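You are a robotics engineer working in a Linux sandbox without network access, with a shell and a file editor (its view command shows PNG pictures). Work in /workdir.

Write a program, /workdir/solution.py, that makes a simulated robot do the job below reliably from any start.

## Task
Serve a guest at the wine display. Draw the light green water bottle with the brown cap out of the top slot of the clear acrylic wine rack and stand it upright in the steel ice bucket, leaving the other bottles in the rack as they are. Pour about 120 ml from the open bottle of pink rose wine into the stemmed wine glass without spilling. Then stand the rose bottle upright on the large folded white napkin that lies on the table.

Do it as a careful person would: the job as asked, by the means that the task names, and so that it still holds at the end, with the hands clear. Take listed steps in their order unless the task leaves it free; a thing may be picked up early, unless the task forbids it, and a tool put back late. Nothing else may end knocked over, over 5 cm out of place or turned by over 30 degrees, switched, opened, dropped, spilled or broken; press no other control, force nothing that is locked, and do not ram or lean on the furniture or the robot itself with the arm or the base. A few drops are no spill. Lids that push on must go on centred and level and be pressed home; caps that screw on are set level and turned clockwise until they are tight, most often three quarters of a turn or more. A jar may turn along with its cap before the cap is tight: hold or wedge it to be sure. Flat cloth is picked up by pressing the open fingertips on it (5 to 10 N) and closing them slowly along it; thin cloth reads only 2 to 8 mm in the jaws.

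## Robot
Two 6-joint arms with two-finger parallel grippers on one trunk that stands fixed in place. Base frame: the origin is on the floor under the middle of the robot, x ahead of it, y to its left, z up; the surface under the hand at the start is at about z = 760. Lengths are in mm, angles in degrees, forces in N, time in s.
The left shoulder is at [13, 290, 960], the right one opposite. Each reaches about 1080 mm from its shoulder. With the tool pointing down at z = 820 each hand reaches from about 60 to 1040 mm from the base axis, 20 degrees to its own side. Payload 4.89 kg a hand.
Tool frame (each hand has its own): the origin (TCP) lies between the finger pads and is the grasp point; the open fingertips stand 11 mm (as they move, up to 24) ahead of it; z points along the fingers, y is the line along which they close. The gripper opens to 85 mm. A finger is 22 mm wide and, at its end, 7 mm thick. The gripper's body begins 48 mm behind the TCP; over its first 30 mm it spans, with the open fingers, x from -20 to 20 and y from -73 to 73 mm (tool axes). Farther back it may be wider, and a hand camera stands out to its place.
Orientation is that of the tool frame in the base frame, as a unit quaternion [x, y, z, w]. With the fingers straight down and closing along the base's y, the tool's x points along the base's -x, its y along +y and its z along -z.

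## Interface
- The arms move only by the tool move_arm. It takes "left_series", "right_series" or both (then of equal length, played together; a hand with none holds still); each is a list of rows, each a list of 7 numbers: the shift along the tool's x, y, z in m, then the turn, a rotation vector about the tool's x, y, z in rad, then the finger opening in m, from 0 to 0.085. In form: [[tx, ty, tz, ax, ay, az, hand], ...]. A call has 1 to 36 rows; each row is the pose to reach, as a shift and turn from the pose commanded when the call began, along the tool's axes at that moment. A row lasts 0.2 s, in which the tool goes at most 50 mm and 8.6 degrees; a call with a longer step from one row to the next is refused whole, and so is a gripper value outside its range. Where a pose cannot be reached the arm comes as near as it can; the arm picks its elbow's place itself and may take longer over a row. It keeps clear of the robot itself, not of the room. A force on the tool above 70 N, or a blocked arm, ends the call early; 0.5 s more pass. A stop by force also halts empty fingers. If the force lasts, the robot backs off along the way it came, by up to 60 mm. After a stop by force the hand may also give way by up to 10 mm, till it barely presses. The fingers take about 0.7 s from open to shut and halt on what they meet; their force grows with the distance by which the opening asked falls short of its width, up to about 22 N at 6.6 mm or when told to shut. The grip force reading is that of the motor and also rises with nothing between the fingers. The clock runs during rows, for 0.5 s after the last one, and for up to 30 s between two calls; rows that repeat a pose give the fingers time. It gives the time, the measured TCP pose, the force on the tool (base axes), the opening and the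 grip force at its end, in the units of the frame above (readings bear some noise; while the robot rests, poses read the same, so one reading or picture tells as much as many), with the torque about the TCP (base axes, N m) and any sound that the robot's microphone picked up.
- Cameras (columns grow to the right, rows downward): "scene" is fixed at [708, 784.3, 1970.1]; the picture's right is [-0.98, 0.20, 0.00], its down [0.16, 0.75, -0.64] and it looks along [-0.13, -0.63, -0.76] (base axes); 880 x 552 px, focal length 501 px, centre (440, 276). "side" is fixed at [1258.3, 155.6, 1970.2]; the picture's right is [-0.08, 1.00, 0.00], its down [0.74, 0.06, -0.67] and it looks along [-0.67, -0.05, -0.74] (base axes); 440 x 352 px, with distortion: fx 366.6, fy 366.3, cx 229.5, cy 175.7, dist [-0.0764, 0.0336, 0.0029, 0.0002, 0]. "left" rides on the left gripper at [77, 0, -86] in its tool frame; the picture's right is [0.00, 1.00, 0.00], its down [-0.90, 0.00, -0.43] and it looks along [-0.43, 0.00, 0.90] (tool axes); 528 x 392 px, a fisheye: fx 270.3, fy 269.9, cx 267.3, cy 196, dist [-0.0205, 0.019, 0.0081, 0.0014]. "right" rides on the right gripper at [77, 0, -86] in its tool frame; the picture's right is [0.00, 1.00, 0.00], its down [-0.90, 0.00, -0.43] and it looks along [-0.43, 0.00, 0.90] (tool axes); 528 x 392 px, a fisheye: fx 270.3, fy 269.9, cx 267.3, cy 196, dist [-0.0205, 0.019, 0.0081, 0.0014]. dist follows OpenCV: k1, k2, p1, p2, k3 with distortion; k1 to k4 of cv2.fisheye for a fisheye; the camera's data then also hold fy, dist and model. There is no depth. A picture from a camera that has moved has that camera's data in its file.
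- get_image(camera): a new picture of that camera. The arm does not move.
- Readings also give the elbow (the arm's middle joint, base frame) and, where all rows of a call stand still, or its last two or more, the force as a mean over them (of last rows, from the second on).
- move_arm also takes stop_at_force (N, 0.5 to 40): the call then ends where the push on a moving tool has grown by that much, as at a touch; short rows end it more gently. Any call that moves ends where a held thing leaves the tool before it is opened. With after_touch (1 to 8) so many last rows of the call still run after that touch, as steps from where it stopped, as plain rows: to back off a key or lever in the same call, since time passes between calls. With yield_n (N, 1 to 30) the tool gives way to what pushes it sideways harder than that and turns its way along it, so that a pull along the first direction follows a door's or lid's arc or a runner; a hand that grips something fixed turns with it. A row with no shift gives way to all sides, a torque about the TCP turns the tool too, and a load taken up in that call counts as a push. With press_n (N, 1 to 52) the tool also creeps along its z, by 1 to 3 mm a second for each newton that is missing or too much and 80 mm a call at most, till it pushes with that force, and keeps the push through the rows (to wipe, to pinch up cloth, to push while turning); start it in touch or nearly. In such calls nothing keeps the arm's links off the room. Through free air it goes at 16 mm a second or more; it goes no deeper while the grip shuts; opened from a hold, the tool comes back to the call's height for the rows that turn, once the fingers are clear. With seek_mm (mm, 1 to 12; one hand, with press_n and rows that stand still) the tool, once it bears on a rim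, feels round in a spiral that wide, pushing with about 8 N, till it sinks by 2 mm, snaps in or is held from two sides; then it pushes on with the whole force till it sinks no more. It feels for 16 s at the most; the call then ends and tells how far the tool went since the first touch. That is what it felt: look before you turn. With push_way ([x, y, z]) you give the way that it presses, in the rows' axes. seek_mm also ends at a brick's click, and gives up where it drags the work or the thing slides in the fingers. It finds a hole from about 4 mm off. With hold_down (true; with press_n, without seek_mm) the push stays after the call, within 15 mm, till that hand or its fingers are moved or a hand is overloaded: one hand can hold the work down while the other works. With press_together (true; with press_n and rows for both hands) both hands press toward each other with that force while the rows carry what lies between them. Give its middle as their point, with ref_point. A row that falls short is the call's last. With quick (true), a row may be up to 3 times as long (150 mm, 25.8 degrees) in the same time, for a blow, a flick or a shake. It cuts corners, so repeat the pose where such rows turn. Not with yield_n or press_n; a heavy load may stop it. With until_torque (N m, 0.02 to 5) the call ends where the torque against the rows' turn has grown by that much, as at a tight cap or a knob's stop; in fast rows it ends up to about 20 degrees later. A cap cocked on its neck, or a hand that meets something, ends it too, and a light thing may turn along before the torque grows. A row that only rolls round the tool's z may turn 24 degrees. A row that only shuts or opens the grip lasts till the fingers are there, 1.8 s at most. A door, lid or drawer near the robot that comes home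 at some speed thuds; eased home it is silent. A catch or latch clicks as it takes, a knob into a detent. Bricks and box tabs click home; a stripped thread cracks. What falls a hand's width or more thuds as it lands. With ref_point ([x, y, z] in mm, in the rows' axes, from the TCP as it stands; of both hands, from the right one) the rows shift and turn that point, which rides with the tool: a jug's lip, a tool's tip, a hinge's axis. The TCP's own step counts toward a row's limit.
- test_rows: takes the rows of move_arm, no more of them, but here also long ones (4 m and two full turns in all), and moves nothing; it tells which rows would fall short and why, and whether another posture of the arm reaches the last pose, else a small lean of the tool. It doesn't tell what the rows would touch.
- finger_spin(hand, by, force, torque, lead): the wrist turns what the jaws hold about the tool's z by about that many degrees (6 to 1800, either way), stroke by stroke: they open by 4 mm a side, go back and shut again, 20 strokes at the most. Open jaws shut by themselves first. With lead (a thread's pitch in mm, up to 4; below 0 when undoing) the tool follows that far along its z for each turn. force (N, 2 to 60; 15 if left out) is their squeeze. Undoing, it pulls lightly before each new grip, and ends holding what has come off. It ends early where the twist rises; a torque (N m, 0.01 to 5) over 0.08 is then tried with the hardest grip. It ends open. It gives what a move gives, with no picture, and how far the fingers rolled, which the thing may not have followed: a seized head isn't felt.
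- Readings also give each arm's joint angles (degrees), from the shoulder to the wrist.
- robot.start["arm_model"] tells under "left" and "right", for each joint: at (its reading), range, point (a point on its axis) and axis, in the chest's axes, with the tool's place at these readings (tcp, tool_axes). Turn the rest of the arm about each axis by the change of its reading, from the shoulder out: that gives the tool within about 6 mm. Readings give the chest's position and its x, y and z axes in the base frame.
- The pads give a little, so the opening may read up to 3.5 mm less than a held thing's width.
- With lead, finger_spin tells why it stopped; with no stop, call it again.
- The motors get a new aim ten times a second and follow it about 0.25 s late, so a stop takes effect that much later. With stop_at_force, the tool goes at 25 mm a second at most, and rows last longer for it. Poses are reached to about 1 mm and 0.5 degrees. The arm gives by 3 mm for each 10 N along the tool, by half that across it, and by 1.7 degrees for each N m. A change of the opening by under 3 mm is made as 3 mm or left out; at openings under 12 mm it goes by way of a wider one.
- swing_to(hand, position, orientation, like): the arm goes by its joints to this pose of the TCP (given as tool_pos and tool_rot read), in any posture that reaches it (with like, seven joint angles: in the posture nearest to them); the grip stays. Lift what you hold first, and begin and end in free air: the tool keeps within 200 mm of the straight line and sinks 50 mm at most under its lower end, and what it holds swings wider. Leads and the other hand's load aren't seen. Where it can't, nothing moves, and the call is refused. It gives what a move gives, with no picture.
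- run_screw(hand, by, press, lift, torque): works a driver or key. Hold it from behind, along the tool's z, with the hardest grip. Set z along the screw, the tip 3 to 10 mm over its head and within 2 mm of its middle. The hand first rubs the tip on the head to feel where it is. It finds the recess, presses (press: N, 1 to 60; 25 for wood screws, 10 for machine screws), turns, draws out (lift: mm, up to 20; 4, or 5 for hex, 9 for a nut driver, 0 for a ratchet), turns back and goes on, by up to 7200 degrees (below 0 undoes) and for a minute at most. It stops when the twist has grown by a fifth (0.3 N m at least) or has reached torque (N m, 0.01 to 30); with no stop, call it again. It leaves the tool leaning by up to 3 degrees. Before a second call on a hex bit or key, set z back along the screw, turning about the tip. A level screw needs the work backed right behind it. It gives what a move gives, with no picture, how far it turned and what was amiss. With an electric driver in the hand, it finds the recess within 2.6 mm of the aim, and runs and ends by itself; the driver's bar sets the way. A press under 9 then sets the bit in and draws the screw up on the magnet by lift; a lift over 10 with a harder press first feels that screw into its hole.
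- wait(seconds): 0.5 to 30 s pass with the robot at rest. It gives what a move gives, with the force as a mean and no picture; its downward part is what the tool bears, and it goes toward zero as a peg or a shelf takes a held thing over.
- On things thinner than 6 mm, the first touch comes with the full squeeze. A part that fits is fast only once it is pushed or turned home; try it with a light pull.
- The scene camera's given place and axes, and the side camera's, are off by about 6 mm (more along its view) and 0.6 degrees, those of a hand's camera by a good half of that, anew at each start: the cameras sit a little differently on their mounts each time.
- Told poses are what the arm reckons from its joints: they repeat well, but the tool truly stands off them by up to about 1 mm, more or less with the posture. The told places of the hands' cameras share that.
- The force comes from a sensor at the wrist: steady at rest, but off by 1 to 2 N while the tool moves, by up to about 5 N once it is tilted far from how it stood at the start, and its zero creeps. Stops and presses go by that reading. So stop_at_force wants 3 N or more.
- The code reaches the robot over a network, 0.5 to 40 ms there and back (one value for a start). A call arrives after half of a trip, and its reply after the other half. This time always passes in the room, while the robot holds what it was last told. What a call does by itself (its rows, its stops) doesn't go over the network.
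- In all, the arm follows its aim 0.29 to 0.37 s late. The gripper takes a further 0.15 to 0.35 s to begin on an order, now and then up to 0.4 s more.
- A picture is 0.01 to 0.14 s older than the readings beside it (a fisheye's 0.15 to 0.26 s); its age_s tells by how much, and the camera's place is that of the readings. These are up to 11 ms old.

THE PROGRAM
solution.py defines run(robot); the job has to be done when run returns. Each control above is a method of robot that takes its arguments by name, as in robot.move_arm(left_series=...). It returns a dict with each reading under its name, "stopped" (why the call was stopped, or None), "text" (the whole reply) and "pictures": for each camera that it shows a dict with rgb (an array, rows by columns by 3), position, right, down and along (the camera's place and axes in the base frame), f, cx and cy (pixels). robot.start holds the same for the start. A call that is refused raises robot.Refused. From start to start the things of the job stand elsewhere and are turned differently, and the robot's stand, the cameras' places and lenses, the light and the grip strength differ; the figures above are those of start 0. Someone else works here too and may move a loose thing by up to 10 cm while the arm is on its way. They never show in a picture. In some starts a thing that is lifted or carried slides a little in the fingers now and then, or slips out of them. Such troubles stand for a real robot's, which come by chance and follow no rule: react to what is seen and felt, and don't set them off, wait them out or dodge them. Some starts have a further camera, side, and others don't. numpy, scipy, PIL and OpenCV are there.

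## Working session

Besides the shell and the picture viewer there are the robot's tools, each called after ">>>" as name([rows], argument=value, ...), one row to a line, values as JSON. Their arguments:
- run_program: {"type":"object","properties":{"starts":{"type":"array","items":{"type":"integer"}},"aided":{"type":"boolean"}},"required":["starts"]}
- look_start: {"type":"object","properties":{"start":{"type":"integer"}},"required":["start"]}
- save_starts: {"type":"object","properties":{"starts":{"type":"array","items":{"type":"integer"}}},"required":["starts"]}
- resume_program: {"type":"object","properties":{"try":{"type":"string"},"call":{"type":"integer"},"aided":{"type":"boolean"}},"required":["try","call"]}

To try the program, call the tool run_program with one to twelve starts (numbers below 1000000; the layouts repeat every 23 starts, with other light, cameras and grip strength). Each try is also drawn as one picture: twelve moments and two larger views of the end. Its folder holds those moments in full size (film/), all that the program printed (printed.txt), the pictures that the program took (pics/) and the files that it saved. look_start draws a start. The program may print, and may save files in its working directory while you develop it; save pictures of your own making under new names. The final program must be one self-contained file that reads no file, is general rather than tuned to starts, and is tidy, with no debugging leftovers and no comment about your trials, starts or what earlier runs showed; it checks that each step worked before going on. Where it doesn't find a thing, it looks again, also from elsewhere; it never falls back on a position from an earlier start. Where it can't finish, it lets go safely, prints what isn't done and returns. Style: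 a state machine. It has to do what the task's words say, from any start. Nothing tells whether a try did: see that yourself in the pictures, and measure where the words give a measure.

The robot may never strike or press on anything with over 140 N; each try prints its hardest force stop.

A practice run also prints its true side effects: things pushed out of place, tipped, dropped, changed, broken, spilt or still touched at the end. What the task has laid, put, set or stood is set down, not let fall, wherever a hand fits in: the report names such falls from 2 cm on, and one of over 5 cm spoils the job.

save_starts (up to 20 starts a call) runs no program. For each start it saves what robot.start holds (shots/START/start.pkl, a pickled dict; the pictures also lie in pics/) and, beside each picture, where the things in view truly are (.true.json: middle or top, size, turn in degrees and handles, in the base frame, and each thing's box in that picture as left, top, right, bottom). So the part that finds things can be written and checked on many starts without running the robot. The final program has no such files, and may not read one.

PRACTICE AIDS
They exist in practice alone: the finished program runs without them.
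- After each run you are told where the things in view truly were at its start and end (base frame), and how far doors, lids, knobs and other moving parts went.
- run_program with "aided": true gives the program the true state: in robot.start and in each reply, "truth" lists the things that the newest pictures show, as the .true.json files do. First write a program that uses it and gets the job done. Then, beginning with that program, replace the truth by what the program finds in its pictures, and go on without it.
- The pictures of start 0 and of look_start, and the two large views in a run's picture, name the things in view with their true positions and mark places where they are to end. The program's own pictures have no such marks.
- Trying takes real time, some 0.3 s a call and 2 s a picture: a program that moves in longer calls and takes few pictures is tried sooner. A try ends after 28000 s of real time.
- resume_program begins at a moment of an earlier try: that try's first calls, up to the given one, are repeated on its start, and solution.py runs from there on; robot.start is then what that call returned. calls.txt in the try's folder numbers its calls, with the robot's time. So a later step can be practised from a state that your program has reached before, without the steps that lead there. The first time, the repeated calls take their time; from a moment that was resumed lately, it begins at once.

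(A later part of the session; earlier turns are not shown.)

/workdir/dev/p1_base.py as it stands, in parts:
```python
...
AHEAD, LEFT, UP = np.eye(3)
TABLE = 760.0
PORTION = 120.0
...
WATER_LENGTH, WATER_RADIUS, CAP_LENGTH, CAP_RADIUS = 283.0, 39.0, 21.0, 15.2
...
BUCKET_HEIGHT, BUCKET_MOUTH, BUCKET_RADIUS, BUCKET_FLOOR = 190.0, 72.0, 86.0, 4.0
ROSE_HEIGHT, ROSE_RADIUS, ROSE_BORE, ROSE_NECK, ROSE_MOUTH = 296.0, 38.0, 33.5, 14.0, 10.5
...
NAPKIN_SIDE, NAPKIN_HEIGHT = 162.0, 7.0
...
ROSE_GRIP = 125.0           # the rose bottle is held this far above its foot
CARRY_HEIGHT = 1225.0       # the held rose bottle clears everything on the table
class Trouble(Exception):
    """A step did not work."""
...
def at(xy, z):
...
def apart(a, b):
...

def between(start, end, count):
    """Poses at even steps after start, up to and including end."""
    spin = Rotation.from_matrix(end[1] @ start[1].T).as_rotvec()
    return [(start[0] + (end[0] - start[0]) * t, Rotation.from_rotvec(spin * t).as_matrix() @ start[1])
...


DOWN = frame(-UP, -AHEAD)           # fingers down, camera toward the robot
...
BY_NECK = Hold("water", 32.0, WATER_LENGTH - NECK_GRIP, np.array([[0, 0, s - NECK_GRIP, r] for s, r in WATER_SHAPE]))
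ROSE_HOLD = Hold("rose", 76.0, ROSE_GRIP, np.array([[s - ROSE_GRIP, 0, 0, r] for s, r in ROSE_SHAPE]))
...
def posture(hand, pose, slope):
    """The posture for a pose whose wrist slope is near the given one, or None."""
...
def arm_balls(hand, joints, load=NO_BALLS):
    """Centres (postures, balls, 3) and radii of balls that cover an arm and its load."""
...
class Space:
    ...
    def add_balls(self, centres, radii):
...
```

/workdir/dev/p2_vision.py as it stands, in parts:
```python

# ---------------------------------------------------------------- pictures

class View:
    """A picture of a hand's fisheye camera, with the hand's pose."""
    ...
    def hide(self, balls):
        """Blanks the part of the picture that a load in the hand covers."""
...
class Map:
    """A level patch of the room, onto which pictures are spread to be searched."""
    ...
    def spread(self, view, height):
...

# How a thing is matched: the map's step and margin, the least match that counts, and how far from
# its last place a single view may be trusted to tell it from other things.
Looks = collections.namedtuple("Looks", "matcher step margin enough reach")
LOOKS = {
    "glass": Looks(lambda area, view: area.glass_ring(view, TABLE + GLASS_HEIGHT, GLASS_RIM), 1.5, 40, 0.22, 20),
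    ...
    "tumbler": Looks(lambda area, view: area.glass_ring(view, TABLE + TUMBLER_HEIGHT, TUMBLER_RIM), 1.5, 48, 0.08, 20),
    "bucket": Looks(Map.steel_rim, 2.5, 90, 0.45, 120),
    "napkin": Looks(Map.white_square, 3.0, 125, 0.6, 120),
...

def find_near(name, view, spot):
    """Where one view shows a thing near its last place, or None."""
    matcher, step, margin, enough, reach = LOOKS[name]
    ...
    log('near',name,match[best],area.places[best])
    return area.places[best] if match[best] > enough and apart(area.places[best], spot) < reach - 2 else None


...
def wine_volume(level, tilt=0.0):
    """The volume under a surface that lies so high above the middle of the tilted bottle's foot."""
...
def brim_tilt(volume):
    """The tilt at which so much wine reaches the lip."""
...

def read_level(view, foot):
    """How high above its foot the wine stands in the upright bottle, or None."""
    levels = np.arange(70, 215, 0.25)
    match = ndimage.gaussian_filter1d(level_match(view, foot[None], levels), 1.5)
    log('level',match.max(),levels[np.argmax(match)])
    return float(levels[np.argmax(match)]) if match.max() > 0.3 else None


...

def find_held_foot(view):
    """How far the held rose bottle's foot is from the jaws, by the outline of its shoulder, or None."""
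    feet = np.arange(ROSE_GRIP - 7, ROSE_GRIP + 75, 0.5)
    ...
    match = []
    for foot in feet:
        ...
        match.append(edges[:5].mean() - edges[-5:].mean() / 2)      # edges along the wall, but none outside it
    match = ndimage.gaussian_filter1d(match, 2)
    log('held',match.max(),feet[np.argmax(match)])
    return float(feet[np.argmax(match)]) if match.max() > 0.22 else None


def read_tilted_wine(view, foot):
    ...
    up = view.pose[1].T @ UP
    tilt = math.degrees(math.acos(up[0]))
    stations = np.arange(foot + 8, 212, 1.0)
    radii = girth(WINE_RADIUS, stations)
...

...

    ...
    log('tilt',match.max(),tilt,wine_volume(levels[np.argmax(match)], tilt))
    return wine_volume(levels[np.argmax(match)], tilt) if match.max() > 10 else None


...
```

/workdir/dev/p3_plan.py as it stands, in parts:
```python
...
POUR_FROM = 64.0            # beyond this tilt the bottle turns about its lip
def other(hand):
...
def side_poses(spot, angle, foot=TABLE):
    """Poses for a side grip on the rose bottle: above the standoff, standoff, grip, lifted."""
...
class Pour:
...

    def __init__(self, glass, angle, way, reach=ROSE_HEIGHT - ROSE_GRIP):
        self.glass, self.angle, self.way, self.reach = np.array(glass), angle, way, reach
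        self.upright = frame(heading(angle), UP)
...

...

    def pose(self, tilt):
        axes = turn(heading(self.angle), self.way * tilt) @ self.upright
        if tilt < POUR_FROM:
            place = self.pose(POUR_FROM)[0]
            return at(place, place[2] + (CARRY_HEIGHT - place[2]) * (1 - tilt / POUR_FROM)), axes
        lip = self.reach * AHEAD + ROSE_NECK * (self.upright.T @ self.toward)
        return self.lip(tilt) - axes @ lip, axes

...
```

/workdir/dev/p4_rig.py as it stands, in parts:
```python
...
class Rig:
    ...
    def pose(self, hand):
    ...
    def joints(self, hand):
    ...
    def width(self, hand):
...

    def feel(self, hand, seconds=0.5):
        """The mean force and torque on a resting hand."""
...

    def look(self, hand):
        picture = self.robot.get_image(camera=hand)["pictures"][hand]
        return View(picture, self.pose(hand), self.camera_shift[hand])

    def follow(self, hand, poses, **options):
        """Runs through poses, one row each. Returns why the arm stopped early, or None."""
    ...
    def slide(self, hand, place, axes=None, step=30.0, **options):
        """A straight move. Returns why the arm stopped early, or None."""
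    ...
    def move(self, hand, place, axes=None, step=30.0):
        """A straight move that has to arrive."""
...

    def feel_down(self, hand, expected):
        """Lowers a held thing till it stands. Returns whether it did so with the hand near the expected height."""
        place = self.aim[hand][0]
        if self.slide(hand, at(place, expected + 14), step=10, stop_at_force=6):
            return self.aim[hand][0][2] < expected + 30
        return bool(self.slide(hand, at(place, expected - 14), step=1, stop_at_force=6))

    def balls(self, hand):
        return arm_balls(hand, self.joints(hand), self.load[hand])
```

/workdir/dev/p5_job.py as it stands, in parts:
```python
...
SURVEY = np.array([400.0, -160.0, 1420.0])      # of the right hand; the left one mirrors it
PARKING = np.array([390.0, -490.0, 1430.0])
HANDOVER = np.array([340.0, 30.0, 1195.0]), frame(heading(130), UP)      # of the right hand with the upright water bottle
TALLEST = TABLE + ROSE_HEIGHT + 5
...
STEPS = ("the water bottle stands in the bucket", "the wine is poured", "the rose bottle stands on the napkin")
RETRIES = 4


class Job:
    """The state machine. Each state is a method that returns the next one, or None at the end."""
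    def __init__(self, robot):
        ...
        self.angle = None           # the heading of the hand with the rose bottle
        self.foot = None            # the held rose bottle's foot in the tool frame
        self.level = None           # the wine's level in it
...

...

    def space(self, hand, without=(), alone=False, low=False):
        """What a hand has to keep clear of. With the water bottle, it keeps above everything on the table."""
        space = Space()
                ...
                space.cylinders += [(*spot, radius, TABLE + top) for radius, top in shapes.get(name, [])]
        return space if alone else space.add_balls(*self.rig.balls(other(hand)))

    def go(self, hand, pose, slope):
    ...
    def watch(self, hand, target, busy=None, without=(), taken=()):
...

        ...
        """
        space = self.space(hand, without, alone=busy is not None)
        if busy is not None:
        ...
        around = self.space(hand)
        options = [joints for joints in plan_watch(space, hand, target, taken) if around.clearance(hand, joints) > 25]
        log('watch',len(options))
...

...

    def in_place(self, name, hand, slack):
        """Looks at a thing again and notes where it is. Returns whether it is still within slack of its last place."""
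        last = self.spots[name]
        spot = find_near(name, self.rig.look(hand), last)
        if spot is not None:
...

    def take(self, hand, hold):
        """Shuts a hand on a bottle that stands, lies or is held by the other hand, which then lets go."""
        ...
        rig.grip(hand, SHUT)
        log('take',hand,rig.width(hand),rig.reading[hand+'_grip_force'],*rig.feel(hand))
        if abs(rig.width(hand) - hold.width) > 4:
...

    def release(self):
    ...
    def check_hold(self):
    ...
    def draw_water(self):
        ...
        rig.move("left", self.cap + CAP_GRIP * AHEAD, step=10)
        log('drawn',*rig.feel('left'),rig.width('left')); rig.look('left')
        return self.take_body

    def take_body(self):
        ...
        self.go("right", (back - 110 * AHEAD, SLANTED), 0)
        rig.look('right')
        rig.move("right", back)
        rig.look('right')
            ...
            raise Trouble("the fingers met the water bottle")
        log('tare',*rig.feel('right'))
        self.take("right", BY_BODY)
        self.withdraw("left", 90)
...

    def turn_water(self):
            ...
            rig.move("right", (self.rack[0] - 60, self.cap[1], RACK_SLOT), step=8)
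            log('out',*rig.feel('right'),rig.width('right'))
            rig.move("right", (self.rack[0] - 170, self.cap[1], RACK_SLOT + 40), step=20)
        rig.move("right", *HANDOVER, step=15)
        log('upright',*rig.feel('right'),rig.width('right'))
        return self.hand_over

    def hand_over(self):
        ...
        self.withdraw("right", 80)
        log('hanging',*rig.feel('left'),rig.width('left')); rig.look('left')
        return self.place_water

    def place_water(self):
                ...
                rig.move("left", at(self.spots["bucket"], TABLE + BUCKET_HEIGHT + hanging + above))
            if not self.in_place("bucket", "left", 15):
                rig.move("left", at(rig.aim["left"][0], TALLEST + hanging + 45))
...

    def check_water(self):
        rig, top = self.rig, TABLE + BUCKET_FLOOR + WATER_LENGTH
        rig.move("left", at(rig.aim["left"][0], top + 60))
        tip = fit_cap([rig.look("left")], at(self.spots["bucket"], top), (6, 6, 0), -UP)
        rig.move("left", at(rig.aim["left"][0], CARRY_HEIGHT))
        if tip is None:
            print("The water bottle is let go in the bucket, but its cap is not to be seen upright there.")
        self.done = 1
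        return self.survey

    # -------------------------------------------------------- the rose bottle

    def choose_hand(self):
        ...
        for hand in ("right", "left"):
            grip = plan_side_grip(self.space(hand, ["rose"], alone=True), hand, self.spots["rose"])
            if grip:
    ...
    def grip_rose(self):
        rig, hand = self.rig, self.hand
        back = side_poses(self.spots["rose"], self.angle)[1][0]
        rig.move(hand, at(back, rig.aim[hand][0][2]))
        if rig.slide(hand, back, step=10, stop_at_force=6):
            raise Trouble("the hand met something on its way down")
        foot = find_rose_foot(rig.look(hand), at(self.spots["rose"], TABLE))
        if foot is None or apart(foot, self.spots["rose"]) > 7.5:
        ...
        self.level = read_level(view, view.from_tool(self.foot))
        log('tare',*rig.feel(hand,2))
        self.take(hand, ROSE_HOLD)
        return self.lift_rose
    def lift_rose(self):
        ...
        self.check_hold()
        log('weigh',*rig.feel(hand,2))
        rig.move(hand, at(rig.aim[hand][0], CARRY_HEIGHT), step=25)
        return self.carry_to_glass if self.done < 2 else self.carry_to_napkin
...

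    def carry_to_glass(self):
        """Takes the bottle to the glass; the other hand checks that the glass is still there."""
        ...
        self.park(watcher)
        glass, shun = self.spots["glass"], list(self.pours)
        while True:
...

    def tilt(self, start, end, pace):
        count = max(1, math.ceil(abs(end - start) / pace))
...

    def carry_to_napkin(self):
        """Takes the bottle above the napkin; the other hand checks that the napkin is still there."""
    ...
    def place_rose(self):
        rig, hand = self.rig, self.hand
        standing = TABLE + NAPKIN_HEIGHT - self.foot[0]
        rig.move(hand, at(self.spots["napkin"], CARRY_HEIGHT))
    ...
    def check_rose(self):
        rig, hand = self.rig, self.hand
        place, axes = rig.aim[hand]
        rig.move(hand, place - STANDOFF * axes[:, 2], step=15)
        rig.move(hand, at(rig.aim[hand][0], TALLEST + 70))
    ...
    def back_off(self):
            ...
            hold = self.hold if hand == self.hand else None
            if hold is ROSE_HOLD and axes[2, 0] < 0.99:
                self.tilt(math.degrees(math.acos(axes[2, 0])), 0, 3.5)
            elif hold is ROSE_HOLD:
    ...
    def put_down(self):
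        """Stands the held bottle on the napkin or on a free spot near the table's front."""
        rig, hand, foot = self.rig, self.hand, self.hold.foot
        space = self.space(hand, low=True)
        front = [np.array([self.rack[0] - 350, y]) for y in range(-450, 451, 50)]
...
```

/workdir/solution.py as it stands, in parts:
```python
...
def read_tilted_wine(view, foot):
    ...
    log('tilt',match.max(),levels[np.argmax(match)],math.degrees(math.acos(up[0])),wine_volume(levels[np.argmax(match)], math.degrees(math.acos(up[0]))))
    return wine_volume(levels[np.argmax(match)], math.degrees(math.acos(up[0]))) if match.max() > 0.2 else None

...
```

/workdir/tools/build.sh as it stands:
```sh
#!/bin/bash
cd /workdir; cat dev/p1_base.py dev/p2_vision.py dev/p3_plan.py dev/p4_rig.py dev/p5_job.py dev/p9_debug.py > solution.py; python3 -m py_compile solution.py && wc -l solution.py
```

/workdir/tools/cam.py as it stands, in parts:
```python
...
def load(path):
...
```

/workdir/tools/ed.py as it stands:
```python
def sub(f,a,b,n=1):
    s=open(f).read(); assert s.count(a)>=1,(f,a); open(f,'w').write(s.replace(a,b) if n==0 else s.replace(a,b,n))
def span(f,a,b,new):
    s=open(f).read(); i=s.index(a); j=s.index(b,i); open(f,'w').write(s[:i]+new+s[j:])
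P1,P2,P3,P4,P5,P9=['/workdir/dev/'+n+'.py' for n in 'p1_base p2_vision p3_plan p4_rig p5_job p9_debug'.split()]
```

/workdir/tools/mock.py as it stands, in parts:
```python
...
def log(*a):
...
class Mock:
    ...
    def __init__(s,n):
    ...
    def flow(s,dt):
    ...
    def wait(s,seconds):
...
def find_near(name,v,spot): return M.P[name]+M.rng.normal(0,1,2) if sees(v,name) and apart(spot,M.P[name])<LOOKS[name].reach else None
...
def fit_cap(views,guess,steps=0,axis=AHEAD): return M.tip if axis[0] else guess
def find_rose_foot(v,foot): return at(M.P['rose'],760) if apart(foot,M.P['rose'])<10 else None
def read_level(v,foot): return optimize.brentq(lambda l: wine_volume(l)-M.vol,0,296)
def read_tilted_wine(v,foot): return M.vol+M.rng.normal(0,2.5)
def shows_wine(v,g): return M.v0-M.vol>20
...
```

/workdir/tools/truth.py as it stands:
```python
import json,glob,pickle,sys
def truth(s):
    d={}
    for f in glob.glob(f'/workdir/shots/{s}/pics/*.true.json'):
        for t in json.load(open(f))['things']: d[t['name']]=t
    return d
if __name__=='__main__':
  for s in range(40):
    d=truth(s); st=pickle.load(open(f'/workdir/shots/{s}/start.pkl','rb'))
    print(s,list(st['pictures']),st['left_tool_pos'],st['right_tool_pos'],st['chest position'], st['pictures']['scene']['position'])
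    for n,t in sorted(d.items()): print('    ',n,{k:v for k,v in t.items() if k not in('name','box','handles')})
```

```bash
cd /workdir; cat tools/mock.py
```

```text
"""Kinematic mock with stubbed vision. usage: mock.py [-v] [events] starts..."""
import sys,pickle,time; sys.path.insert(0,'/workdir/tools')
from truth import truth
for f in ('p1_base','p2_vision','p3_plan','p4_rig','p5_job'): exec(compile(open(f'/workdir/dev/{f}.py').read(),f,'exec'))
np.set_printoptions(precision=1,suppress=True,linewidth=200)
VERB='-v' in sys.argv; EV=[a[2:] for a in sys.argv if a.startswith('--')]
def log(*a):
    if a[0]=='STATE': M.state=a[1]; M.event()
    if VERB and a[0] in('STATE','choose','pour plan','napkin plan','POURED') : print('   ',*a)
class Mock:
    class Refused(Exception): pass
    def __init__(s,n):
        s.start=pickle.load(open(f'/workdir/shots/{n%23}/start.pkl','rb')); s.L=dict(s.start); d=truth(n%23); s.rng=np.random.default_rng(n)
        s.P={k:np.array((d[x].get('centre') or d[x].get('top'))[:2],float) for k,x in dict(water='mineral water bottle',rose='rose wine bottle',bucket='wine bucket',glass='wine glass',napkin='folded napkin').items()}
        s.P['tumbler']=s.P['water']+(-266,-407); s.tip=at(s.P['water']-(141.5,0),1202)
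        s.Q={h:np.delete(s.L[h+'_joint angles'],2) for h in HANDS}; s.held=None; s.hand=None; s.vol=s.rng.uniform(510,705); s.v0=s.vol; s.t=0; s.least=(999,); s.ev=list(EV); s.W={h:85 for h in HANDS}; s.calls=0; s.pics=0; s.inb=False; s.rack=s.tip.copy(); s.by={}
    def event(s):
        for e in list(s.ev):
            what,name,state=e.split(':')
            if state==s.state:
                s.ev.remove(e)
                if what=='move':
                    R=dict(rose=38,bucket=86,glass=41,napkin=100,tumbler=40)
                    while True:
                        p=s.P[name]+heading(s.rng.uniform(0,360))[:2]*s.rng.uniform(40,100)
                        if all(apart(p,s.P[k])>R[name]+R[k]+8 for k in R if k!=name and k!=s.held) and p[0]-R[name]>s.tip[0]-480 and p[0]+R[name]<s.tip[0]+10: break
                    s.P[name]=p
                if what=='slip': s.W[s.hand]=0; s.held=None
    def out(s,stopped=None):
        s.L.setdefault('x',0)
        s.calls+=1; s.t+=.5
        for h,q in s.Q.items():
            p,R=forward(h,q); s.L[h+'_tool_pos']=p.tolist(); s.L[h+'_tool_rot']=Rotation.from_matrix(R).as_quat().tolist(); s.L[h+'_joint angles']=np.insert(q,2,0).tolist(); s.L[h+'_gripper_width']=s.W[h]
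        s.L['clock']=s.t; s.L['stopped']=stopped; s.L['text']=''; return dict(s.L)
    def check(s,h):
        S=Space(); x,y=s.rack[:2]; S.boxes+=[((x-12,y-95,0),(2000,y+95,1070)),((x-12,y-95,0),(2000,y-58,1145)),((x-12,y+58,0),(2000,y+95,1145)),((x+91,y-180,0),(2000,y+180,1335)),((x-8,y+195,0),(2000,2000,1620))]; S.cylinders+=[(x-143,y-815,66,1360),(*s.P['tumbler'],40,852)]
        if s.state not in('place_water','check_water') : S.cylinders+=[(*s.P['bucket'],86,950)]+[(*s.P['bucket'],22,1047)]*int(s.inb)
        if s.state!='pour': S.cylinders+=[(*s.P['glass'],41,965)]
        if s.held!='rose' and s.state not in('grip_rose','check_rose','recover','place_rose'): S.cylinders+=[(*s.P['rose'],38,985),(*s.P['rose'],15,1057)]
        load=lambda k:{'cap':BY_CAP.balls,'body':BY_BODY.balls,'neck':BY_NECK.balls,'rose':ROSE_HOLD.balls}.get(s.held,NO_BALLS) if k==s.hand and s.state not in('take_body','hand_over') else NO_BALLS
        S.add_balls(*arm_balls(other(h),s.Q[other(h)],load(other(h))))
        p=forward(h,s.Q[h])[0]
        st=s.state in('draw_water','grip_rose','lift_rose','place_rose') or (s.state=='place_water' and p[2]<1100) or (s.state=='turn_water' and h=='right' and p[0]>x-61)
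        c=round(S.clearance(h,s.Q[h],load(h),st)); s.least=min(s.least,(c,s.state,h)); s.by[s.state]=min(s.by.get(s.state,999),c)
    def move_arm(s,**k):
        for h in HANDS:
            if h+'_series' in k:
                p0,R0=forward(h,s.Q[h]); last=(p0,R0)
                for r in k[h+'_series']:
                    p=p0+R0@r[:3]*1000; R=R0@Rotation.from_rotvec(r[3:6]).as_matrix(); sol=inverse(h,(p,R))
                    assert np.linalg.norm(p-last[0])<50 and Rotation.from_matrix(R@last[1].T).magnitude()<math.radians(8.6),('long row',s.state); last=(p,R)
                    if not sol: print('NO IK',s.state,p); return s.out()
                    q=min(sol,key=lambda q:abs(q-s.Q[h]).sum())
                    if abs(q-s.Q[h]).max()>25: print('JUMP',s.state,s.Q[h],q)
                    s.Q[h]=q; s.t+=.2; s.check(h)
                    if r[6]==0 and s.W[h]==85:
                        k2='rose' if s.inb and apart(p,s.P['rose'])<6 else None if s.inb else {None:'cap','cap':'body','body':'neck'}[s.held]
                        s.W[h]={'cap':32,'neck':32,'body':77,'rose':75.6,None:0}[k2]
                        if k2: s.hand,s.held=h,k2
                    if s.held=='cap' and h==s.hand: s.tip=p-CAP_GRIP*AHEAD
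                    if r[6]>0.08 and s.W[h]<85:
                        s.W[h]=85
                        if h==s.hand:
                            if s.held=='rose': s.P['rose']=p[:2]; s.z=p[2]
                            if s.held=='neck': s.inb=apart(p,s.P['bucket'])<25 and p[2]<1015
                            s.held=None
                    if s.hand==h and s.held and 'stop_at_force' in k and p[2]<{'neck':1012,'rose':892}.get(s.held,0): return s.out('touch')
                    if s.hand==h and s.held=='rose': s.flow(.2)
        if s.held=='rose': s.flow(.5)
        return s.out()
    def flow(s,dt):
        tilt=math.degrees(math.acos(min(1,forward(s.hand,s.Q[s.hand])[1][2,0]))); s.vol-=dt*5.5*max(0,tilt-brim_tilt(s.vol)-1.0)**1.5
    def swing_to(s,hand,position,orientation,like):
        for q in np.linspace(s.Q[hand],np.delete(like,2),8): s.Q[hand]=q; s.check(hand)
        s.t+=1.5; return s.out()
    def wait(s,seconds):
        if s.held=='rose': s.flow(seconds)
        s.t+=seconds-.5; return s.out()
    def get_image(s,camera):
        s.pics+=1; p,R=forward(camera,s.Q[camera]); pic=dict(s.start['pictures'][camera]); pic['rgb']=pic['rgb'][:8,:8]; pic['position']=p+R@CAMERA_PLACE
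        pic['right'],pic['down'],pic['along']=np.array([[0,1,0],[-0.9016,0,-0.4325],[-0.4325,0,0.9016]])@R.T
        return {'pictures':{camera:pic}}
def sees(v,name):
    c,r=v.project(at(M.P[name],760+HEIGHTS.get(name,92))); return 10<c<518 and 10<r<350 and not (name=='glass' and M.P[name][0]>630 and v.place[2]>1490)
def find_camera_shift(v): return np.zeros(3)
def find_anywhere(name,views): return M.P[name]+M.rng.normal(0,2,2) if sum(sees(v,name) for v in views)>1 else None
def find_near(name,v,spot): return M.P[name]+M.rng.normal(0,1,2) if sees(v,name) and apart(spot,M.P[name])<LOOKS[name].reach else None
def spot_cap(v): return M.tip+(10,2,0)
def fit_cap(views,guess,steps=0,axis=AHEAD): return M.tip if axis[0] else guess
def find_rose_foot(v,foot): return at(M.P['rose'],760) if apart(foot,M.P['rose'])<10 else None
def read_level(v,foot): return optimize.brentq(lambda l: wine_volume(l)-M.vol,0,296)
def read_tilted_wine(v,foot): return M.vol+M.rng.normal(0,2.5)
def shows_wine(v,g): return M.v0-M.vol>20
for n in [int(a) for a in sys.argv[1:] if a[0]!='-']:
    if n%23==21: continue
    M=Mock(n); t=time.time(); import io,contextlib; buf=io.StringIO()
    with contextlib.redirect_stdout(sys.stdout if VERB else buf): run(M)
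    print(n,'ok' if M.inb and apart(M.P['rose'],M.P['napkin'])<30 and abs(M.v0-M.vol-120)<12 else 'FAIL',round(M.v0-M.vol),M.hand,M.least,'t',round(M.t),'calls',M.calls,'pics',M.pics,'cpu',round(time.time()-t),M.by if VERB else '',[l for l in buf.getvalue().split('\n') if l and not l.startswith(('Poured','The guest'))])
```

```bash
cd /workdir; grep -A4 "STATE check_water" runs/014_*/log.txt | grep "cap " ; cat > /tmp/ed3.py <<'E'
exec(open('/workdir/tools/ed.py').read())
# vision
sub(P2,'''# How a thing is matched: the map's step and margin, the least match that counts, and how far from
# its last place a single view may be trusted to tell it from other things.
Looks = collections.namedtuple("Looks", "matcher step margin enough reach")
''','''# How a thing is matched: the map's step and margin, the least match that counts, and how far from
# its last place a single view may be trusted to tell it from other things.
Looks = collections.namedtuple("Looks", "matcher step margin enough reach")
''')
sub(P2,'''"bucket": Looks(Map.steel_rim, 2.5, 90, 0.45, 120)''','''"bucket": Looks(Map.steel_rim, 2.5, 90, 0.45, 120)''')
sub(P2,'''    return area.places[best] if match[best] > enough and apart''','''    seen = 1 - np.isnan(area.spread(view, TABLE + BUCKET_HEIGHT)).mean()
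    return area.places[best] if match[best] > enough and apart''') if 0 else None
sub(P2,'''def find_near(name, view, spot):
    """Where one view shows a thing near its last place, or None."""''','''def find_near(name, view, spot, share=1.0):
    """Where one view shows a thing, or such a share of it, near its last place, or None."""''')
sub(P2,"if match[best] > enough and apart(area.places[best], spot)","if match[best] > share * enough and apart(area.places[best], spot)")
sub(P2,'''def find_held_foot(view):
''','''def find_held_foot(view, last):
''')
sub(P2,'''    match = ndimage.gaussian_filter1d(match, 2)
    log('held\'''','''    match = ndimage.gaussian_filter1d(match, 2) - 0.002 * np.abs(feet - last)
    log('held\'''')
sub(P2,"if match.max() > 0.22 else None","if match.max() > 0.2 else None")
sub(P2,"tilt) if match.max() > 10 else None","tilt) if match.max() > 18 else None")
sub(P2,'''def read_level(view, foot):
    """How high above its foot the wine stands in the upright bottle, or None."""''','''def read_upright_wine(view, foot):
    """The volume in the upright bottle, or None."""''')
sub(P2,"    return float(levels[np.argmax(match)]) if match.max() > 0.3 else None","    return wine_volume(levels[np.argmax(match)]) if match.max() > 0.3 else None")
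sub(P2,"log('level',match.max(),levels[np.argmax(match)])","log('level',match.max(),levels[np.argmax(match)],wine_volume(levels[np.argmax(match)]))")
sub(P2,"    tilt = math.degrees(math.acos(up[0]))\n","    tilt = slant(view.pose)\n")
sub(P1,'''def between(''','''def slant(pose):
    """The tilt of a bottle that lies along the tool's x."""
    return math.degrees(math.acos(min(1.0, pose[1][2, 0])))


def between(''')
# rig
sub(P4,'''        return View(picture, self.pose(hand), self.camera_shift[hand])
''','''        view = View(picture, self.pose(hand), self.camera_shift[hand])
        return view.hide(self.load[hand]) if self.load[hand] is BY_NECK.balls else view
''')
span(P4,"    def feel_down","    def balls",'''    def feel_down(self, hand, expected):
        """Lowers a held thing till two touches agree. Returns whether it stands with the hand near the expected height."""
        place = self.aim[hand][0]
        self.slide(hand, at(place, expected + 14), step=10, stop_at_force=6)
        for _ in range(4):
            height = self.aim[hand][0][2]
            if not self.slide(hand, at(place, expected - 14), step=1, stop_at_force=6):
                return False
            log('touch',self.aim[hand][0][2]-expected,self.reading[hand+'_force'])
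            if height - self.aim[hand][0][2] < 5:
                return height < expected + 45
        return False

''')
s=open(P4).read(); open(P4,'w').write(s[:s.index("\n    def balls")])
span(P4,"    def feel(self","    def look","")
# job
sub(P5,"PARKING = np.array([390.0, -490.0, 1430.0])\n","PARKING = np.array([330.0, -310.0, 1480.0])\nPARKED = posture(\"right\", (PARKING, DOWN), 0)\n")
sub(P5,"RETRIES = 4\n",'''RETRIES = 4
READING_TILT = 68.0         # the wine's line shows best at this tilt
ONSET, CLING = 3.0, 1.0     # so far past the brim the wine begins to run, and stops running
''')
span(P5,"        self.foot = None ","\n    def run",'''        self.foot = ROSE_GRIP       # how far that bottle's foot is from the jaws
        self.readings = []          # of the volume in it before pouring
        self.full = None            # that volume
        self.rest = None            # the volume that is to stay in it
        self.tipping = None         # the planned pour
''')
sub(P5,'''    def space(self, hand, without=(), alone=False, low=False):
        """What a hand has to keep clear of. With the water bottle, it keeps above everything on the table."""''','''    def space(self, hand, without=(), beside=None, low=False):
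        """What a hand has to keep clear of, with the other arm as it stands or in the postures beside.

        Till the water bottle is in the bucket, it keeps above everything on the table, unless it has to go low.
        """''')
sub(P5,"        return space if alone else space.add_balls(*self.rig.balls(other(hand)))\n",'''        postures_beside, gap = (self.rig.joints(other(hand)), 0) if beside is None else (beside, 14)
        centres, radii = arm_balls(other(hand), postures_beside, self.rig.load[other(hand)])
        return space.add_balls(centres, radii + gap)
''')
span(P5,"        space = self.space(hand, without, alone=busy","        options = [joints","        space, around = self.space(hand, without, busy, low=True), self.space(hand)\n")
sub(P5,'''    def in_place(self, name, hand, slack):''','''    def in_place(self, name, hand, slack, share=1.0):''')
sub(P5,"find_near(name, self.rig.look(hand), last)","find_near(name, self.rig.look(hand), last, share)")
sub(P5,'self.in_place("bucket", "left", 15)','self.in_place("bucket", "left", 15, 0.7)',0)
sub(P5,"rig.reading[hand+'_grip_force'],*rig.feel(hand))","rig.reading[hand+'_grip_force'])")
sub(P5,"        log('drawn',*rig.feel('left'),rig.width('left')); rig.look('left')\n","")
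sub(P5,"        rig.look('right')\n","",0)
sub(P5,"        log('tare',*rig.feel('right'))\n","")
sub(P5,"            log('out',*rig.feel('right'),rig.width('right'))\n","")
sub(P5,"        log('upright',*rig.feel('right'),rig.width('right'))\n","")
sub(P5,"        log('hanging',*rig.feel('left'),rig.width('left')); rig.look('left')\n","")
span(P5,"    def check_water","    # ------",'''    def check_water(self):
        """The cap has to show where that of an upright bottle in the bucket would be."""
        rig, tip = self.rig, at(self.spots["bucket"], TABLE + BUCKET_FLOOR + WATER_LENGTH)
        for above in (60, 35, 100):
            rig.move("left", at(rig.aim["left"][0], tip[2] + above))
            if fit_cap([rig.look("left")], tip, (6, 6, 0), -UP) is not None:
                rig.move("left", at(rig.aim["left"][0], CARRY_HEIGHT))
                self.done = 1
                return self.survey
        raise Trouble("the water bottle is not to be seen upright in the bucket")

''')
sub(P5,', alone=True)',', PARKED)',0)
sub(P5,'self.space(hand, PARKED)','self.space(hand, beside=PARKED)',0)
span(P5,"        foot = find_rose_foot(","    def carry_to_glass",'''        views = [rig.look(hand)]
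        foot = find_rose_foot(views[0], at(self.spots["rose"], TABLE))
        if foot is None or apart(foot, self.spots["rose"]) > 7.5:
            raise Trouble("the rose bottle is not in front of the hand")
        self.spots["rose"] = foot[:2]
        _, back, grip, _ = side_poses(foot, self.angle)
        rig.move(hand, back[0])
        if rig.slide(hand, grip[0], step=8, stop_at_force=5):
            raise Trouble("the fingers met the rose bottle")
        views.append(rig.look(hand))
        self.readings = [read_upright_wine(view, foot) for view in views]
        self.take(hand, ROSE_HOLD)
        self.foot = ROSE_GRIP
        return self.lift_rose

    def lift_rose(self):
        """Lifts the bottle a little at first; if it slides, it is set down to be taken anew."""
        rig, hand = self.rig, self.hand
        rig.move(hand, rig.aim[hand][0] + 40 * UP, step=8)
        self.follow_slide()
        if self.foot > ROSE_GRIP + 15 and rig.feel_down(hand, TABLE + self.foot):
            self.release()
            raise Trouble("the rose bottle has slid in the jaws")
        rig.move(hand, at(rig.aim[hand][0], CARRY_HEIGHT), step=25)
        return self.carry_to_glass if self.done < 2 else self.carry_to_napkin

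    def follow_slide(self):
        """Notes how far the rose bottle has slid in the jaws. Returns the picture that shows it."""
        self.check_hold()
        view = self.rig.look(self.hand)
        self.foot = find_held_foot(view, self.foot) or self.foot
        self.rig.load[self.hand] = ROSE_HOLD.balls - (self.foot - ROSE_GRIP, 0, 0, 0)
        return view

''')
sub(P5,'glass, shun = self.spots["glass"], list(self.pours)','glass, shun = self.spots["glass"], []')
span(P5,"    def tilt(self","    def carry_to_napkin",'''    def tilt(self, end, pace):
        start = slant(self.rig.aim[self.hand])
        tilts = np.linspace(start, end, 2 + int(abs(end - start) / pace))[1:]
        stopped = self.rig.follow(self.hand, [self.tipping.pose(tilt, self.foot) for tilt in tilts])
        if stopped:
            raise Trouble(f"the bottle was stopped while tilting: {stopped}")

    def read_wine(self, tilt):
        """Tilts the bottle and reads the volume in it, if the wine's line shows."""
        self.tilt(tilt, 3)
        self.rig.wait(1)
        return read_tilted_wine(self.follow_slide(), self.foot)

    def pour(self):
        """Measures what is in the bottle, lets the portion run out and checks that it has."""
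        watcher = other(self.hand)
        self.tipping.glass = self.spots["glass"]
        self.rig.move(self.hand, *self.tipping.pose(0, self.foot))
        self.readings.append(self.read_wine(50))
        if not self.in_place("glass", watcher, 10):
            raise Trouble("the glass is not under the lip")
        left = self.read_wine(READING_TILT)
        if self.full is None:
            readings = [volume for volume in self.readings + [left] if volume]
            if not readings:
                raise Trouble("the wine's level is not to be seen")
            left = self.full = float(np.median(readings))
            self.rest = self.full - PORTION
            log('V0',self.full,np.array(readings))
        if left and left > self.rest + 30:
            self.let_run(left)
            left = self.read_wine(READING_TILT)
        log('POURED',left and self.full-left)
        self.tilt(0, 3.5)
        if left and self.full - left < PORTION - 35:
            self.rest = left - (PORTION - (self.full - left))
            raise Trouble("too little wine has run out")
        if not shows_wine(self.rig.look(watcher), self.spots["glass"]):
            raise Trouble("the wine is not to be seen in the glass")
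        self.done = 2
        return self.carry_to_napkin

    def let_run(self, left):
        """Tilts slowly, so that the wine runs gently, till the bottle can hold no more than the rest."""
        rig, brim, goal = self.rig, brim_tilt(left), brim_tilt(self.rest) + CLING
        self.tilt(brim - 1, 2)
        self.follow_slide()
        self.tilt(brim - 1, 2)
        self.tilt(brim + 2, 0.4)
        self.tilt(max(goal - 0.3, brim + ONSET), 0.1)
        for tilt in goal + np.arange(-0.2, 0.7, 0.1):
            self.tilt(tilt, 1)
            log('creep',tilt-goal,slant(rig.pose(self.hand))-goal)
            if slant(rig.pose(self.hand)) > goal - 0.1:
                break
        rig.wait(8)
        log('final',goal,slant(rig.pose(self.hand))); rig.look(other(self.hand))

''')
sub(P5,"TABLE + NAPKIN_HEIGHT - self.foot[0]","TABLE + NAPKIN_HEIGHT + self.foot")
sub(P5,"        log('weigh',*rig.feel(hand,2))\n","",0)
sub(P5,"        log('tare',*rig.feel(hand,2))\n","",0)
sub(P5,'''            if hold is ROSE_HOLD and axes[2, 0] < 0.99:
                self.tilt(math.degrees(math.acos(axes[2, 0])), 0, 3.5)''','''            if hold is ROSE_HOLD and slant(rig.aim[hand]) > 5:
                self.tilt(0, 3.5)''')
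sub(P5,"            place, axes = rig.aim[hand]\n            hold =","            place = rig.aim[hand][0]\n            hold =")
sub(P5,"rig, hand, foot = self.rig, self.hand, self.hold.foot\n","rig, hand = self.rig, self.hand\n        foot = self.foot if self.hold is ROSE_HOLD else self.hold.foot\n")
# plan
sub(P3,'''    def __init__(self, glass, angle, way, reach=ROSE_HEIGHT - ROSE_GRIP):
        self.glass, self.angle, self.way, self.reach = np.array(glass), angle, way, reach''','''    def __init__(self, glass, angle, way):
        self.glass, self.angle, self.way = np.array(glass), angle, way''')
sub(P3,"    def pose(self, tilt):\n","    def pose(self, tilt, foot=ROSE_GRIP):\n        \"\"\"The hand's pose at a tilt, with the bottle's foot so far from the jaws.\"\"\"\n")
sub(P3,"self.pose(POUR_FROM)[0]","self.pose(POUR_FROM, foot)[0]")
sub(P3,"lip = self.reach * AHEAD","lip = (ROSE_HEIGHT - foot) * AHEAD")
M='/workdir/tools/mock.py'
sub(M,"def read_level(v,foot): return optimize.brentq(lambda l: wine_volume(l)-M.vol,0,296)","def read_upright_wine(v,foot): return M.vol+M.rng.normal(0,2.5)\ndef find_held_foot(v,last): return 125+M.rng.normal(0,1.5)")
sub(M,"def find_near(name,v,spot)","def find_near(name,v,spot,share=1)")
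sub(M,"<12 else","<15 else")
E
python3 /tmp/ed3.py && tools/build.sh && (timeout 550 python3 tools/mock.py $(seq 0 10) > /tmp/m1.txt 2>&1 & timeout 550 python3 tools/mock.py $(seq 11 22) > /tmp/m2.txt 2>&1; wait; cat /tmp/m1.txt /tmp/m2.txt | cut -c1-250)
```

```text
runs/014_start0/log.txt-cap 1.30 0 [ 411.17  433.75 1047.  ]
runs/014_start11/log.txt-cap 1.43 0 [ 332.17  258.17 1047.  ]
runs/014_start18/log.txt-cap 1.31 0 [ 432.08  206.08 1047.  ]
1371 solution.py
0 ok 130 right (1, 'take_body', 'right') t 232 calls 120 pics 30 cpu 3  []
1 ok 129 right (1, 'take_body', 'right') t 217 calls 113 pics 30 cpu 2  []
2 ok 134 right (1, 'take_body', 'right') t 218 calls 115 pics 30 cpu 2  []
3 ok 127 right (1, 'take_body', 'right') t 222 calls 116 pics 30 cpu 2  []
4 ok 131 right (1, 'take_body', 'right') t 223 calls 114 pics 30 cpu 2  []
5 ok 128 right (1, 'take_body', 'right') t 218 calls 113 pics 32 cpu 3  []
6 ok 128 left (1, 'take_body', 'right') t 216 calls 112 pics 30 cpu 2  []
7 ok 131 right (1, 'take_body', 'right') t 202 calls 105 pics 30 cpu 2  []
8 ok 132 right (1, 'take_body', 'right') t 218 calls 114 pics 30 cpu 2  []
9 ok 131 right (1, 'take_body', 'right') t 221 calls 115 pics 30 cpu 2  []
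10 ok 128 right (1, 'take_body', 'right') t 209 calls 106 pics 30 cpu 2  []
11 ok 131 right (1, 'take_body', 'right') t 207 calls 108 pics 32 cpu 3  []
12 ok 128 right (1, 'take_body', 'right') t 218 calls 114 pics 30 cpu 2  []
13 ok 130 right (1, 'take_body', 'right') t 228 calls 118 pics 30 cpu 2  []
14 ok 130 right (1, 'take_body', 'right') t 218 calls 113 pics 30 cpu 2  []
15 ok 131 right (1, 'take_body', 'right') t 220 calls 115 pics 30 cpu 2  []
16 ok 129 right (1, 'take_body', 'right') t 213 calls 111 pics 32 cpu 3  []
17 ok 129 right (1, 'take_body', 'right') t 216 calls 112 pics 30 cpu 2  []
18 ok 129 right (1, 'take_body', 'right') t 225 calls 118 pics 30 cpu 2  []
19 ok 134 right (1, 'take_body', 'right') t 216 calls 114 pics 30 cpu 2  []
20 ok 129 right (1, 'take_body', 'right') t 218 calls 114 pics 30 cpu 2  []
22 ok 131 right (1, 'take_body', 'right') t 201 calls 105 pics 30 cpu 2  []
```

```bash
cd /workdir; python3 - <<'E'
exec(open('/workdir/tools/ed.py').read())
sub('/workdir/tools/mock.py',"        if s.held=='rose': s.flow(seconds)\n","        if s.held=='rose': [s.flow(seconds/20) for _ in range(20)]\n")
E
timeout 100 python3 tools/mock.py 0 1; tools/build.sh
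```

```text
0 FAIL 99 right (1, 'take_body', 'right') t 232 calls 120 pics 30 cpu 2  []
1 FAIL 96 right (1, 'take_body', 'right') t 217 calls 113 pics 30 cpu 2  []
1371 solution.py
```

>>> run_program(starts=[12,6,1,44,63,89], aided=true)

```text
start 12: the program ran to its end; ended at 241 s after 146 calls; force stops 0; side effects: none; picture: runs/016_start12/film.png
truly, at the start (base frame, mm): mineral water bottle middle [796.0, 47.0, 1203.0], turned 90.0 degrees; wine bucket top [523.0, 177.0, 764.0], turned -126.0 degrees; rose wine bottle middle [233.0, 210.0, 908.0], turned -9.0 degrees; wine glass middle [504.0, -36.0, 862.0], turned 9.0 degrees; folded napkin middle [330.0, -195.0, 763.0], turned 82.0 degrees; screw cap middle [662.0, 47.0, 1202.0], turned 90.0 degrees; foil capsule middle [669.0, -29.0, 979.0], turned 90.0 degrees; foil capsule middle [684.0, 47.0, 1051.0], turned 90.0 degrees; cocktail napkin middle [851.0, -31.0, 1321.0], its own corners [[798.0, 19.0, 1319.0], [797.0, 17.0, 1320.0], [798.0, 16.0, 1320.0], [800.0, 18.0, 1321.0]], 26% lying open; screw cap middle [653.0, 124.0, 1127.0], turned 90.0 degrees; tumbler middle [530.0, -360.0, 806.0], turned -90.0 degrees
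truly, at the end (base frame, mm): mineral water bottle middle [518.0, 181.0, 904.0], turned 131.0 degrees; rose wine bottle middle [324.0, -191.0, 915.0], turned 32.0 degrees; wine glass middle [504.0, -36.0, 862.0], turned 9.0 degrees; folded napkin middle [330.0, -195.0, 763.0], turned 82.0 degrees
truly, parts that move: ice bucket handle turns from 93 (shut) to -93 (open) degrees: 93 at the start, 93 to 93 on the way, 93 at the end
The guest is served.

start 6: the program ran to its end; ended at 457 s after 290 calls; force stops 0; side effects: none; picture: runs/016_start6/film.png
truly, at the start (base frame, mm): mineral water bottle middle [896.0, -53.0, 1203.0], turned 90.0 degrees; wine bucket top [426.0, 37.0, 764.0], turned 169.0 degrees; rose wine bottle middle [606.0, 3.0, 908.0], turned 33.0 degrees; wine glass middle [601.0, -134.0, 862.0], turned 2.0 degrees; folded napkin middle [387.0, -232.0, 763.0], turned 30.0 degrees; bottle opener middle [850.0, 275.0, 1247.0], turned -15.0 degrees; ice bucket handle middle [438.0, 95.0, 927.0], turned to 93.0 degrees (shut 93.0, open -93.0); screw cap middle [753.0, 23.0, 1127.0], turned 90.0 degrees; wooden block sign middle [830.0, 480.0, 1265.0], turned -86.0 degrees; bottle stopper middle [830.0, 435.0, 1073.0], turned -80.0 degrees; bottle stopper middle [835.0, 315.0, 1009.0], turned -102.0 degrees; screw cap middle [762.0, -53.0, 1202.0], turned 90.0 degrees
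truly, at the end (base frame, mm): mineral water bottle middle [426.0, 33.0, 904.0], turned 135.0 degrees; rose wine bottle middle [389.0, -226.0, 915.0], turned 105.0 degrees; wine glass middle [601.0, -134.0, 862.0], turned 2.0 degrees; folded napkin middle [387.0, -232.0, 763.0], turned 30.0 degrees
truly, parts that move: ice bucket handle turns from 93 (shut) to -93 (open) degrees: 93 at the start, 93 to 93 on the way, 93 at the end
lift_rose: the rose bottle has slid in the jaws
pour: the wine is not to be seen in the glass
pour: the wine is not to be seen in the glass
pour: the wine is not to be seen in the glass
pour: the wine is not to be seen in the glass
carry_to_glass: the glass is not where it was
carry_to_glass: the glass is not where it was
carry_to_glass: the glass is not where it was
carry_to_glass: the glass is not where it was
carry_to_glass: the glass is not where it was
Not done: the wine is poured; the rose bottle stands on the napkin

start 1: the program ran to its end; ended at 236 s after 142 calls; force stops 0; side effects: none; picture: runs/016_start1/film.png
truly, at the start (base frame, mm): mineral water bottle middle [846.0, 47.0, 1203.0], turned 90.0 degrees; wine bucket top [504.0, 252.0, 764.0], turned -84.0 degrees; rose wine bottle middle [418.0, 19.0, 908.0], turned 107.0 degrees; wine glass middle [574.0, 58.0, 862.0], turned -25.0 degrees; folded napkin middle [372.0, -360.0, 763.0], turned 155.0 degrees
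truly, at the end (base frame, mm): mineral water bottle middle [501.0, 249.0, 904.0], turned 134.0 degrees; rose wine bottle middle [369.0, -358.0, 915.0], turned 151.0 degrees; wine glass middle [574.0, 58.0, 862.0], turned -25.0 degrees; folded napkin middle [372.0, -360.0, 763.0], turned 155.0 degrees
truly, parts that move: ice bucket handle turns from 93 (shut) to -93 (open) degrees: 93 at the start, 93 to 93 on the way, 93 at the end
The guest is served.

start 44: the simulator could not run this start; take another

start 63: the program ran to its end; ended at 251 s after 157 calls; force stops 0; side effects: none; picture: runs/016_start63/film.png
truly, at the start (base frame, mm): mineral water bottle middle [846.0, -3.0, 1203.0], turned 90.0 degrees; wine bucket top [381.0, 223.0, 764.0], turned -36.0 degrees; rose wine bottle middle [579.0, 81.0, 908.0], turned 142.0 degrees; wine glass middle [587.0, -119.0, 862.0], turned 169.0 degrees; folded napkin middle [376.0, -297.0, 763.0], turned -69.0 degrees; screw cap middle [712.0, -3.0, 1202.0], turned 90.0 degrees; foil capsule middle [719.0, -79.0, 979.0], turned 90.0 degrees; foil capsule middle [734.0, -3.0, 1051.0], turned 90.0 degrees; screw cap middle [703.0, 74.0, 1127.0], turned 90.0 degrees; cocktail napkin middle [901.0, -81.0, 1321.0], its own corners [[848.0, -31.0, 1319.0], [847.0, -33.0, 1320.0], [848.0, -34.0, 1320.0], [850.0, -32.0, 1321.0]], 26% lying open
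truly, at the end (base frame, mm): mineral water bottle middle [387.0, 220.0, 904.0], turned 137.0 degrees; rose wine bottle middle [372.0, -295.0, 915.0], turned 178.0 degrees; wine glass middle [587.0, -119.0, 862.0], turned 169.0 degrees; folded napkin middle [376.0, -297.0, 763.0], turned -69.0 degrees
truly, parts that move: ice bucket handle turns from 93 (shut) to -93 (open) degrees: 93 at the start, 93 to 93 on the way, 93 at the end
reach_rose: neither hand can get at the rose bottle
The guest is served.

start 89: the program ran to its end; ended at 322 s after 192 calls; force stops 0; side effects: none; picture: runs/016_start89/film.png
truly, at the start (base frame, mm): mineral water bottle middle [846.0, -3.0, 1203.0], turned 90.0 degrees; wine bucket top [540.0, 205.0, 764.0], turned -81.0 degrees; rose wine bottle middle [302.0, 92.0, 908.0], turned -166.0 degrees; wine glass middle [517.0, -92.0, 862.0], turned -110.0 degrees; folded napkin middle [374.0, -424.0, 763.0], turned 166.0 degrees; bottle opener middle [800.0, 325.0, 1247.0], turned -15.0 degrees; screw cap middle [703.0, 73.0, 1127.0], turned 90.0 degrees; ice bucket handle middle [482.0, 197.0, 927.0], turned to 93.0 degrees (shut 93.0, open -93.0); screw cap middle [712.0, -3.0, 1202.0], turned 90.0 degrees; bottle stopper middle [785.0, 365.0, 1009.0], turned -102.0 degrees; wooden block sign middle [780.0, 530.0, 1265.0], turned -86.0 degrees; bottle stopper middle [780.0, 485.0, 1073.0], turned -80.0 degrees; ice bucket middle [540.0, 205.0, 855.0], turned -81.0 degrees; foil capsule middle [734.0, -3.0, 1051.0], turned 90.0 degrees; white wine bottle middle [848.0, 73.0, 1128.0], turned 90.0 degrees
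truly, at the end (base frame, mm): mineral water bottle middle [538.0, 202.0, 904.0], turned 133.0 degrees; wine bucket top [540.0, 205.0, 764.0], turned -81.0 degrees; rose wine bottle middle [369.0, -422.0, 915.0], turned -147.0 degrees; wine glass middle [517.0, -92.0, 862.0], turned -110.0 degrees; folded napkin middle [374.0, -424.0, 763.0], turned 166.0 degrees
truly, parts that move: ice bucket handle turns from 93 (shut) to -93 (open) degrees: 93 at the start, 93 to 93 on the way, 93 at the end
check_rose: the right arm was stopped: out of reach
The guest is served.
```

```bash
cd /workdir; for s in 12 6 1 63 89; do echo "== $s"; grep -E "^(V0|final|POURED|pink|TROUBLE|choose|pour plan|napkin plan)|HELD rose|MOVED|out of reach|refused|^off" runs/016_start$s/log.txt | cut -c1-200; done
```

```text
== 12
choose (18.0, 'right', 55)
  HELD rose wine bottle right [23.09  0.85  4.86] tilt 0 84 146.20
pour plan 43.40 54 1
V0 536.37 [534.14 535.9  539.56 536.85]
final 86.38 86.46
POURED 108.90
pink 0.14
napkin plan (15.949999999999886, 95)
  HELD rose wine bottle right [19.5   1.21  3.93] tilt 0 120 202.80
  HELD rose wine bottle right [14.8   1.44  2.69] tilt 0 130 216.80
== 6
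choose (np.float64(10.30851377467914), 'left', -100)
  HELD rose wine bottle left [23.2  -0.14 -3.27] tilt 0 80 142.00
  HELD rose wine bottle left [-1.6   0.28 -3.4 ] tilt 0 81 143.70
TROUBLE lift_rose the rose bottle has slid in the jaws 150.80
choose (np.float64(10.30851377467914), 'left', -100)
  HELD rose wine bottle left [24.1  -0.03 -3.78] tilt 0 108 190.90
pour plan 40.97 -18 -1
  HELD rose wine bottle left [16.1   0.57 -4.38] tilt 1 114 200.40
  HELD rose wine bottle left [11.78  0.05 -4.35] tilt 1 116 203.80
V0 673.98 [696.22 651.75]
final 83.07 83.24
POURED 115.02
  HELD rose wine bottle left [ 4.61  0.48 -5.62] tilt 2 142 250.30
pink -0.37
TROUBLE pour the wine is not to be seen in the glass 250.30
pour plan 43.43 -18 -1
POURED 121.74
  HELD rose wine bottle left [ 0.21  0.52 -6.14] tilt 2 159 271.70
pink -0.37
TROUBLE pour the wine is not to be seen in the glass 271.70
pour plan 43.43 -18 -1
POURED 126.51
pink -0.36
TROUBLE pour the wine is not to be seen in the glass 293.00
pour plan 43.43 -18 -1
  HELD rose wine bottle left [-5.5   0.53 -6.45] tilt 2 185 301.30
POURED 128.32
pink -0.36
TROUBLE pour the wine is not to be seen in the glass 315.50
pour plan 43.43 -18 -1
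TROUBLE carry_to_glass the glass is not where it was 333.00
pour plan 43.43 -18 -1
TROUBLE carry_to_glass the glass is not where it was 352.40
pour plan 43.43 -18 -1
TROUBLE carry_to_glass the glass is not where it was 370.60
pour plan 43.43 -18 -1
TROUBLE carry_to_glass the glass is not where it was 390.40
pour plan 43.43 -18 -1
TROUBLE carry_to_glass the glass is not where it was 414.20
== 1
choose (18.0, 'right', 30)
  HELD rose wine bottle right [24.21 -0.35 -2.5 ] tilt 0 83 143.70
  HELD rose wine bottle right [18.7  -0.4  -2.89] tilt 0 86 148.40
pour plan 42.89 12 -1
V0 622.28 [620.51 624.04 625.75 617.32]
final 84.38 84.30
POURED 129.24
  HELD rose wine bottle right [13.21  0.5  -3.54] tilt 0 112 192.40
pink 0.12
napkin plan (15.1, 70)
== 63
TROUBLE reach_rose neither hand can get at the rose bottle 109.60
choose (18.0, 'right', 45)
  HELD rose wine bottle right [24.2  -0.36  1.45] tilt 0 93 155.30
pour plan 43.16 54 1
V0 499.03 [504.17 504.17 493.73 493.9 ]
final 87.21 87.46
POURED 128.02
pink 0.13
napkin plan (16.7, 80)
== 89
choose (18.0, 'right', 40)
  HELD rose wine bottle right [23.7   0.76 -0.5 ] tilt 0 83 144.70
pour plan 43.37 42 -1
V0 606.03 [604.65 602.89 607.42 615.06]
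final 84.77 85.09
POURED 111.14
pink 0.12
napkin plan (17.099999999999774, 60)
  text 139 ["right hand out of reach, approached as far as the arm can: row 3 (row 3: the arm would meet the robot's body; short by 15.0 mm and 0.0 degrees)", "right joints allow a turn about the tool
TROUBLE check_rose the right arm was stopped: out of reach 231.10
choose (18.0, 'right', 80)
  HELD rose wine bottle right [29.7   0.69  0.86] tilt 0 163 276.90
napkin plan (18.0, 80)
```

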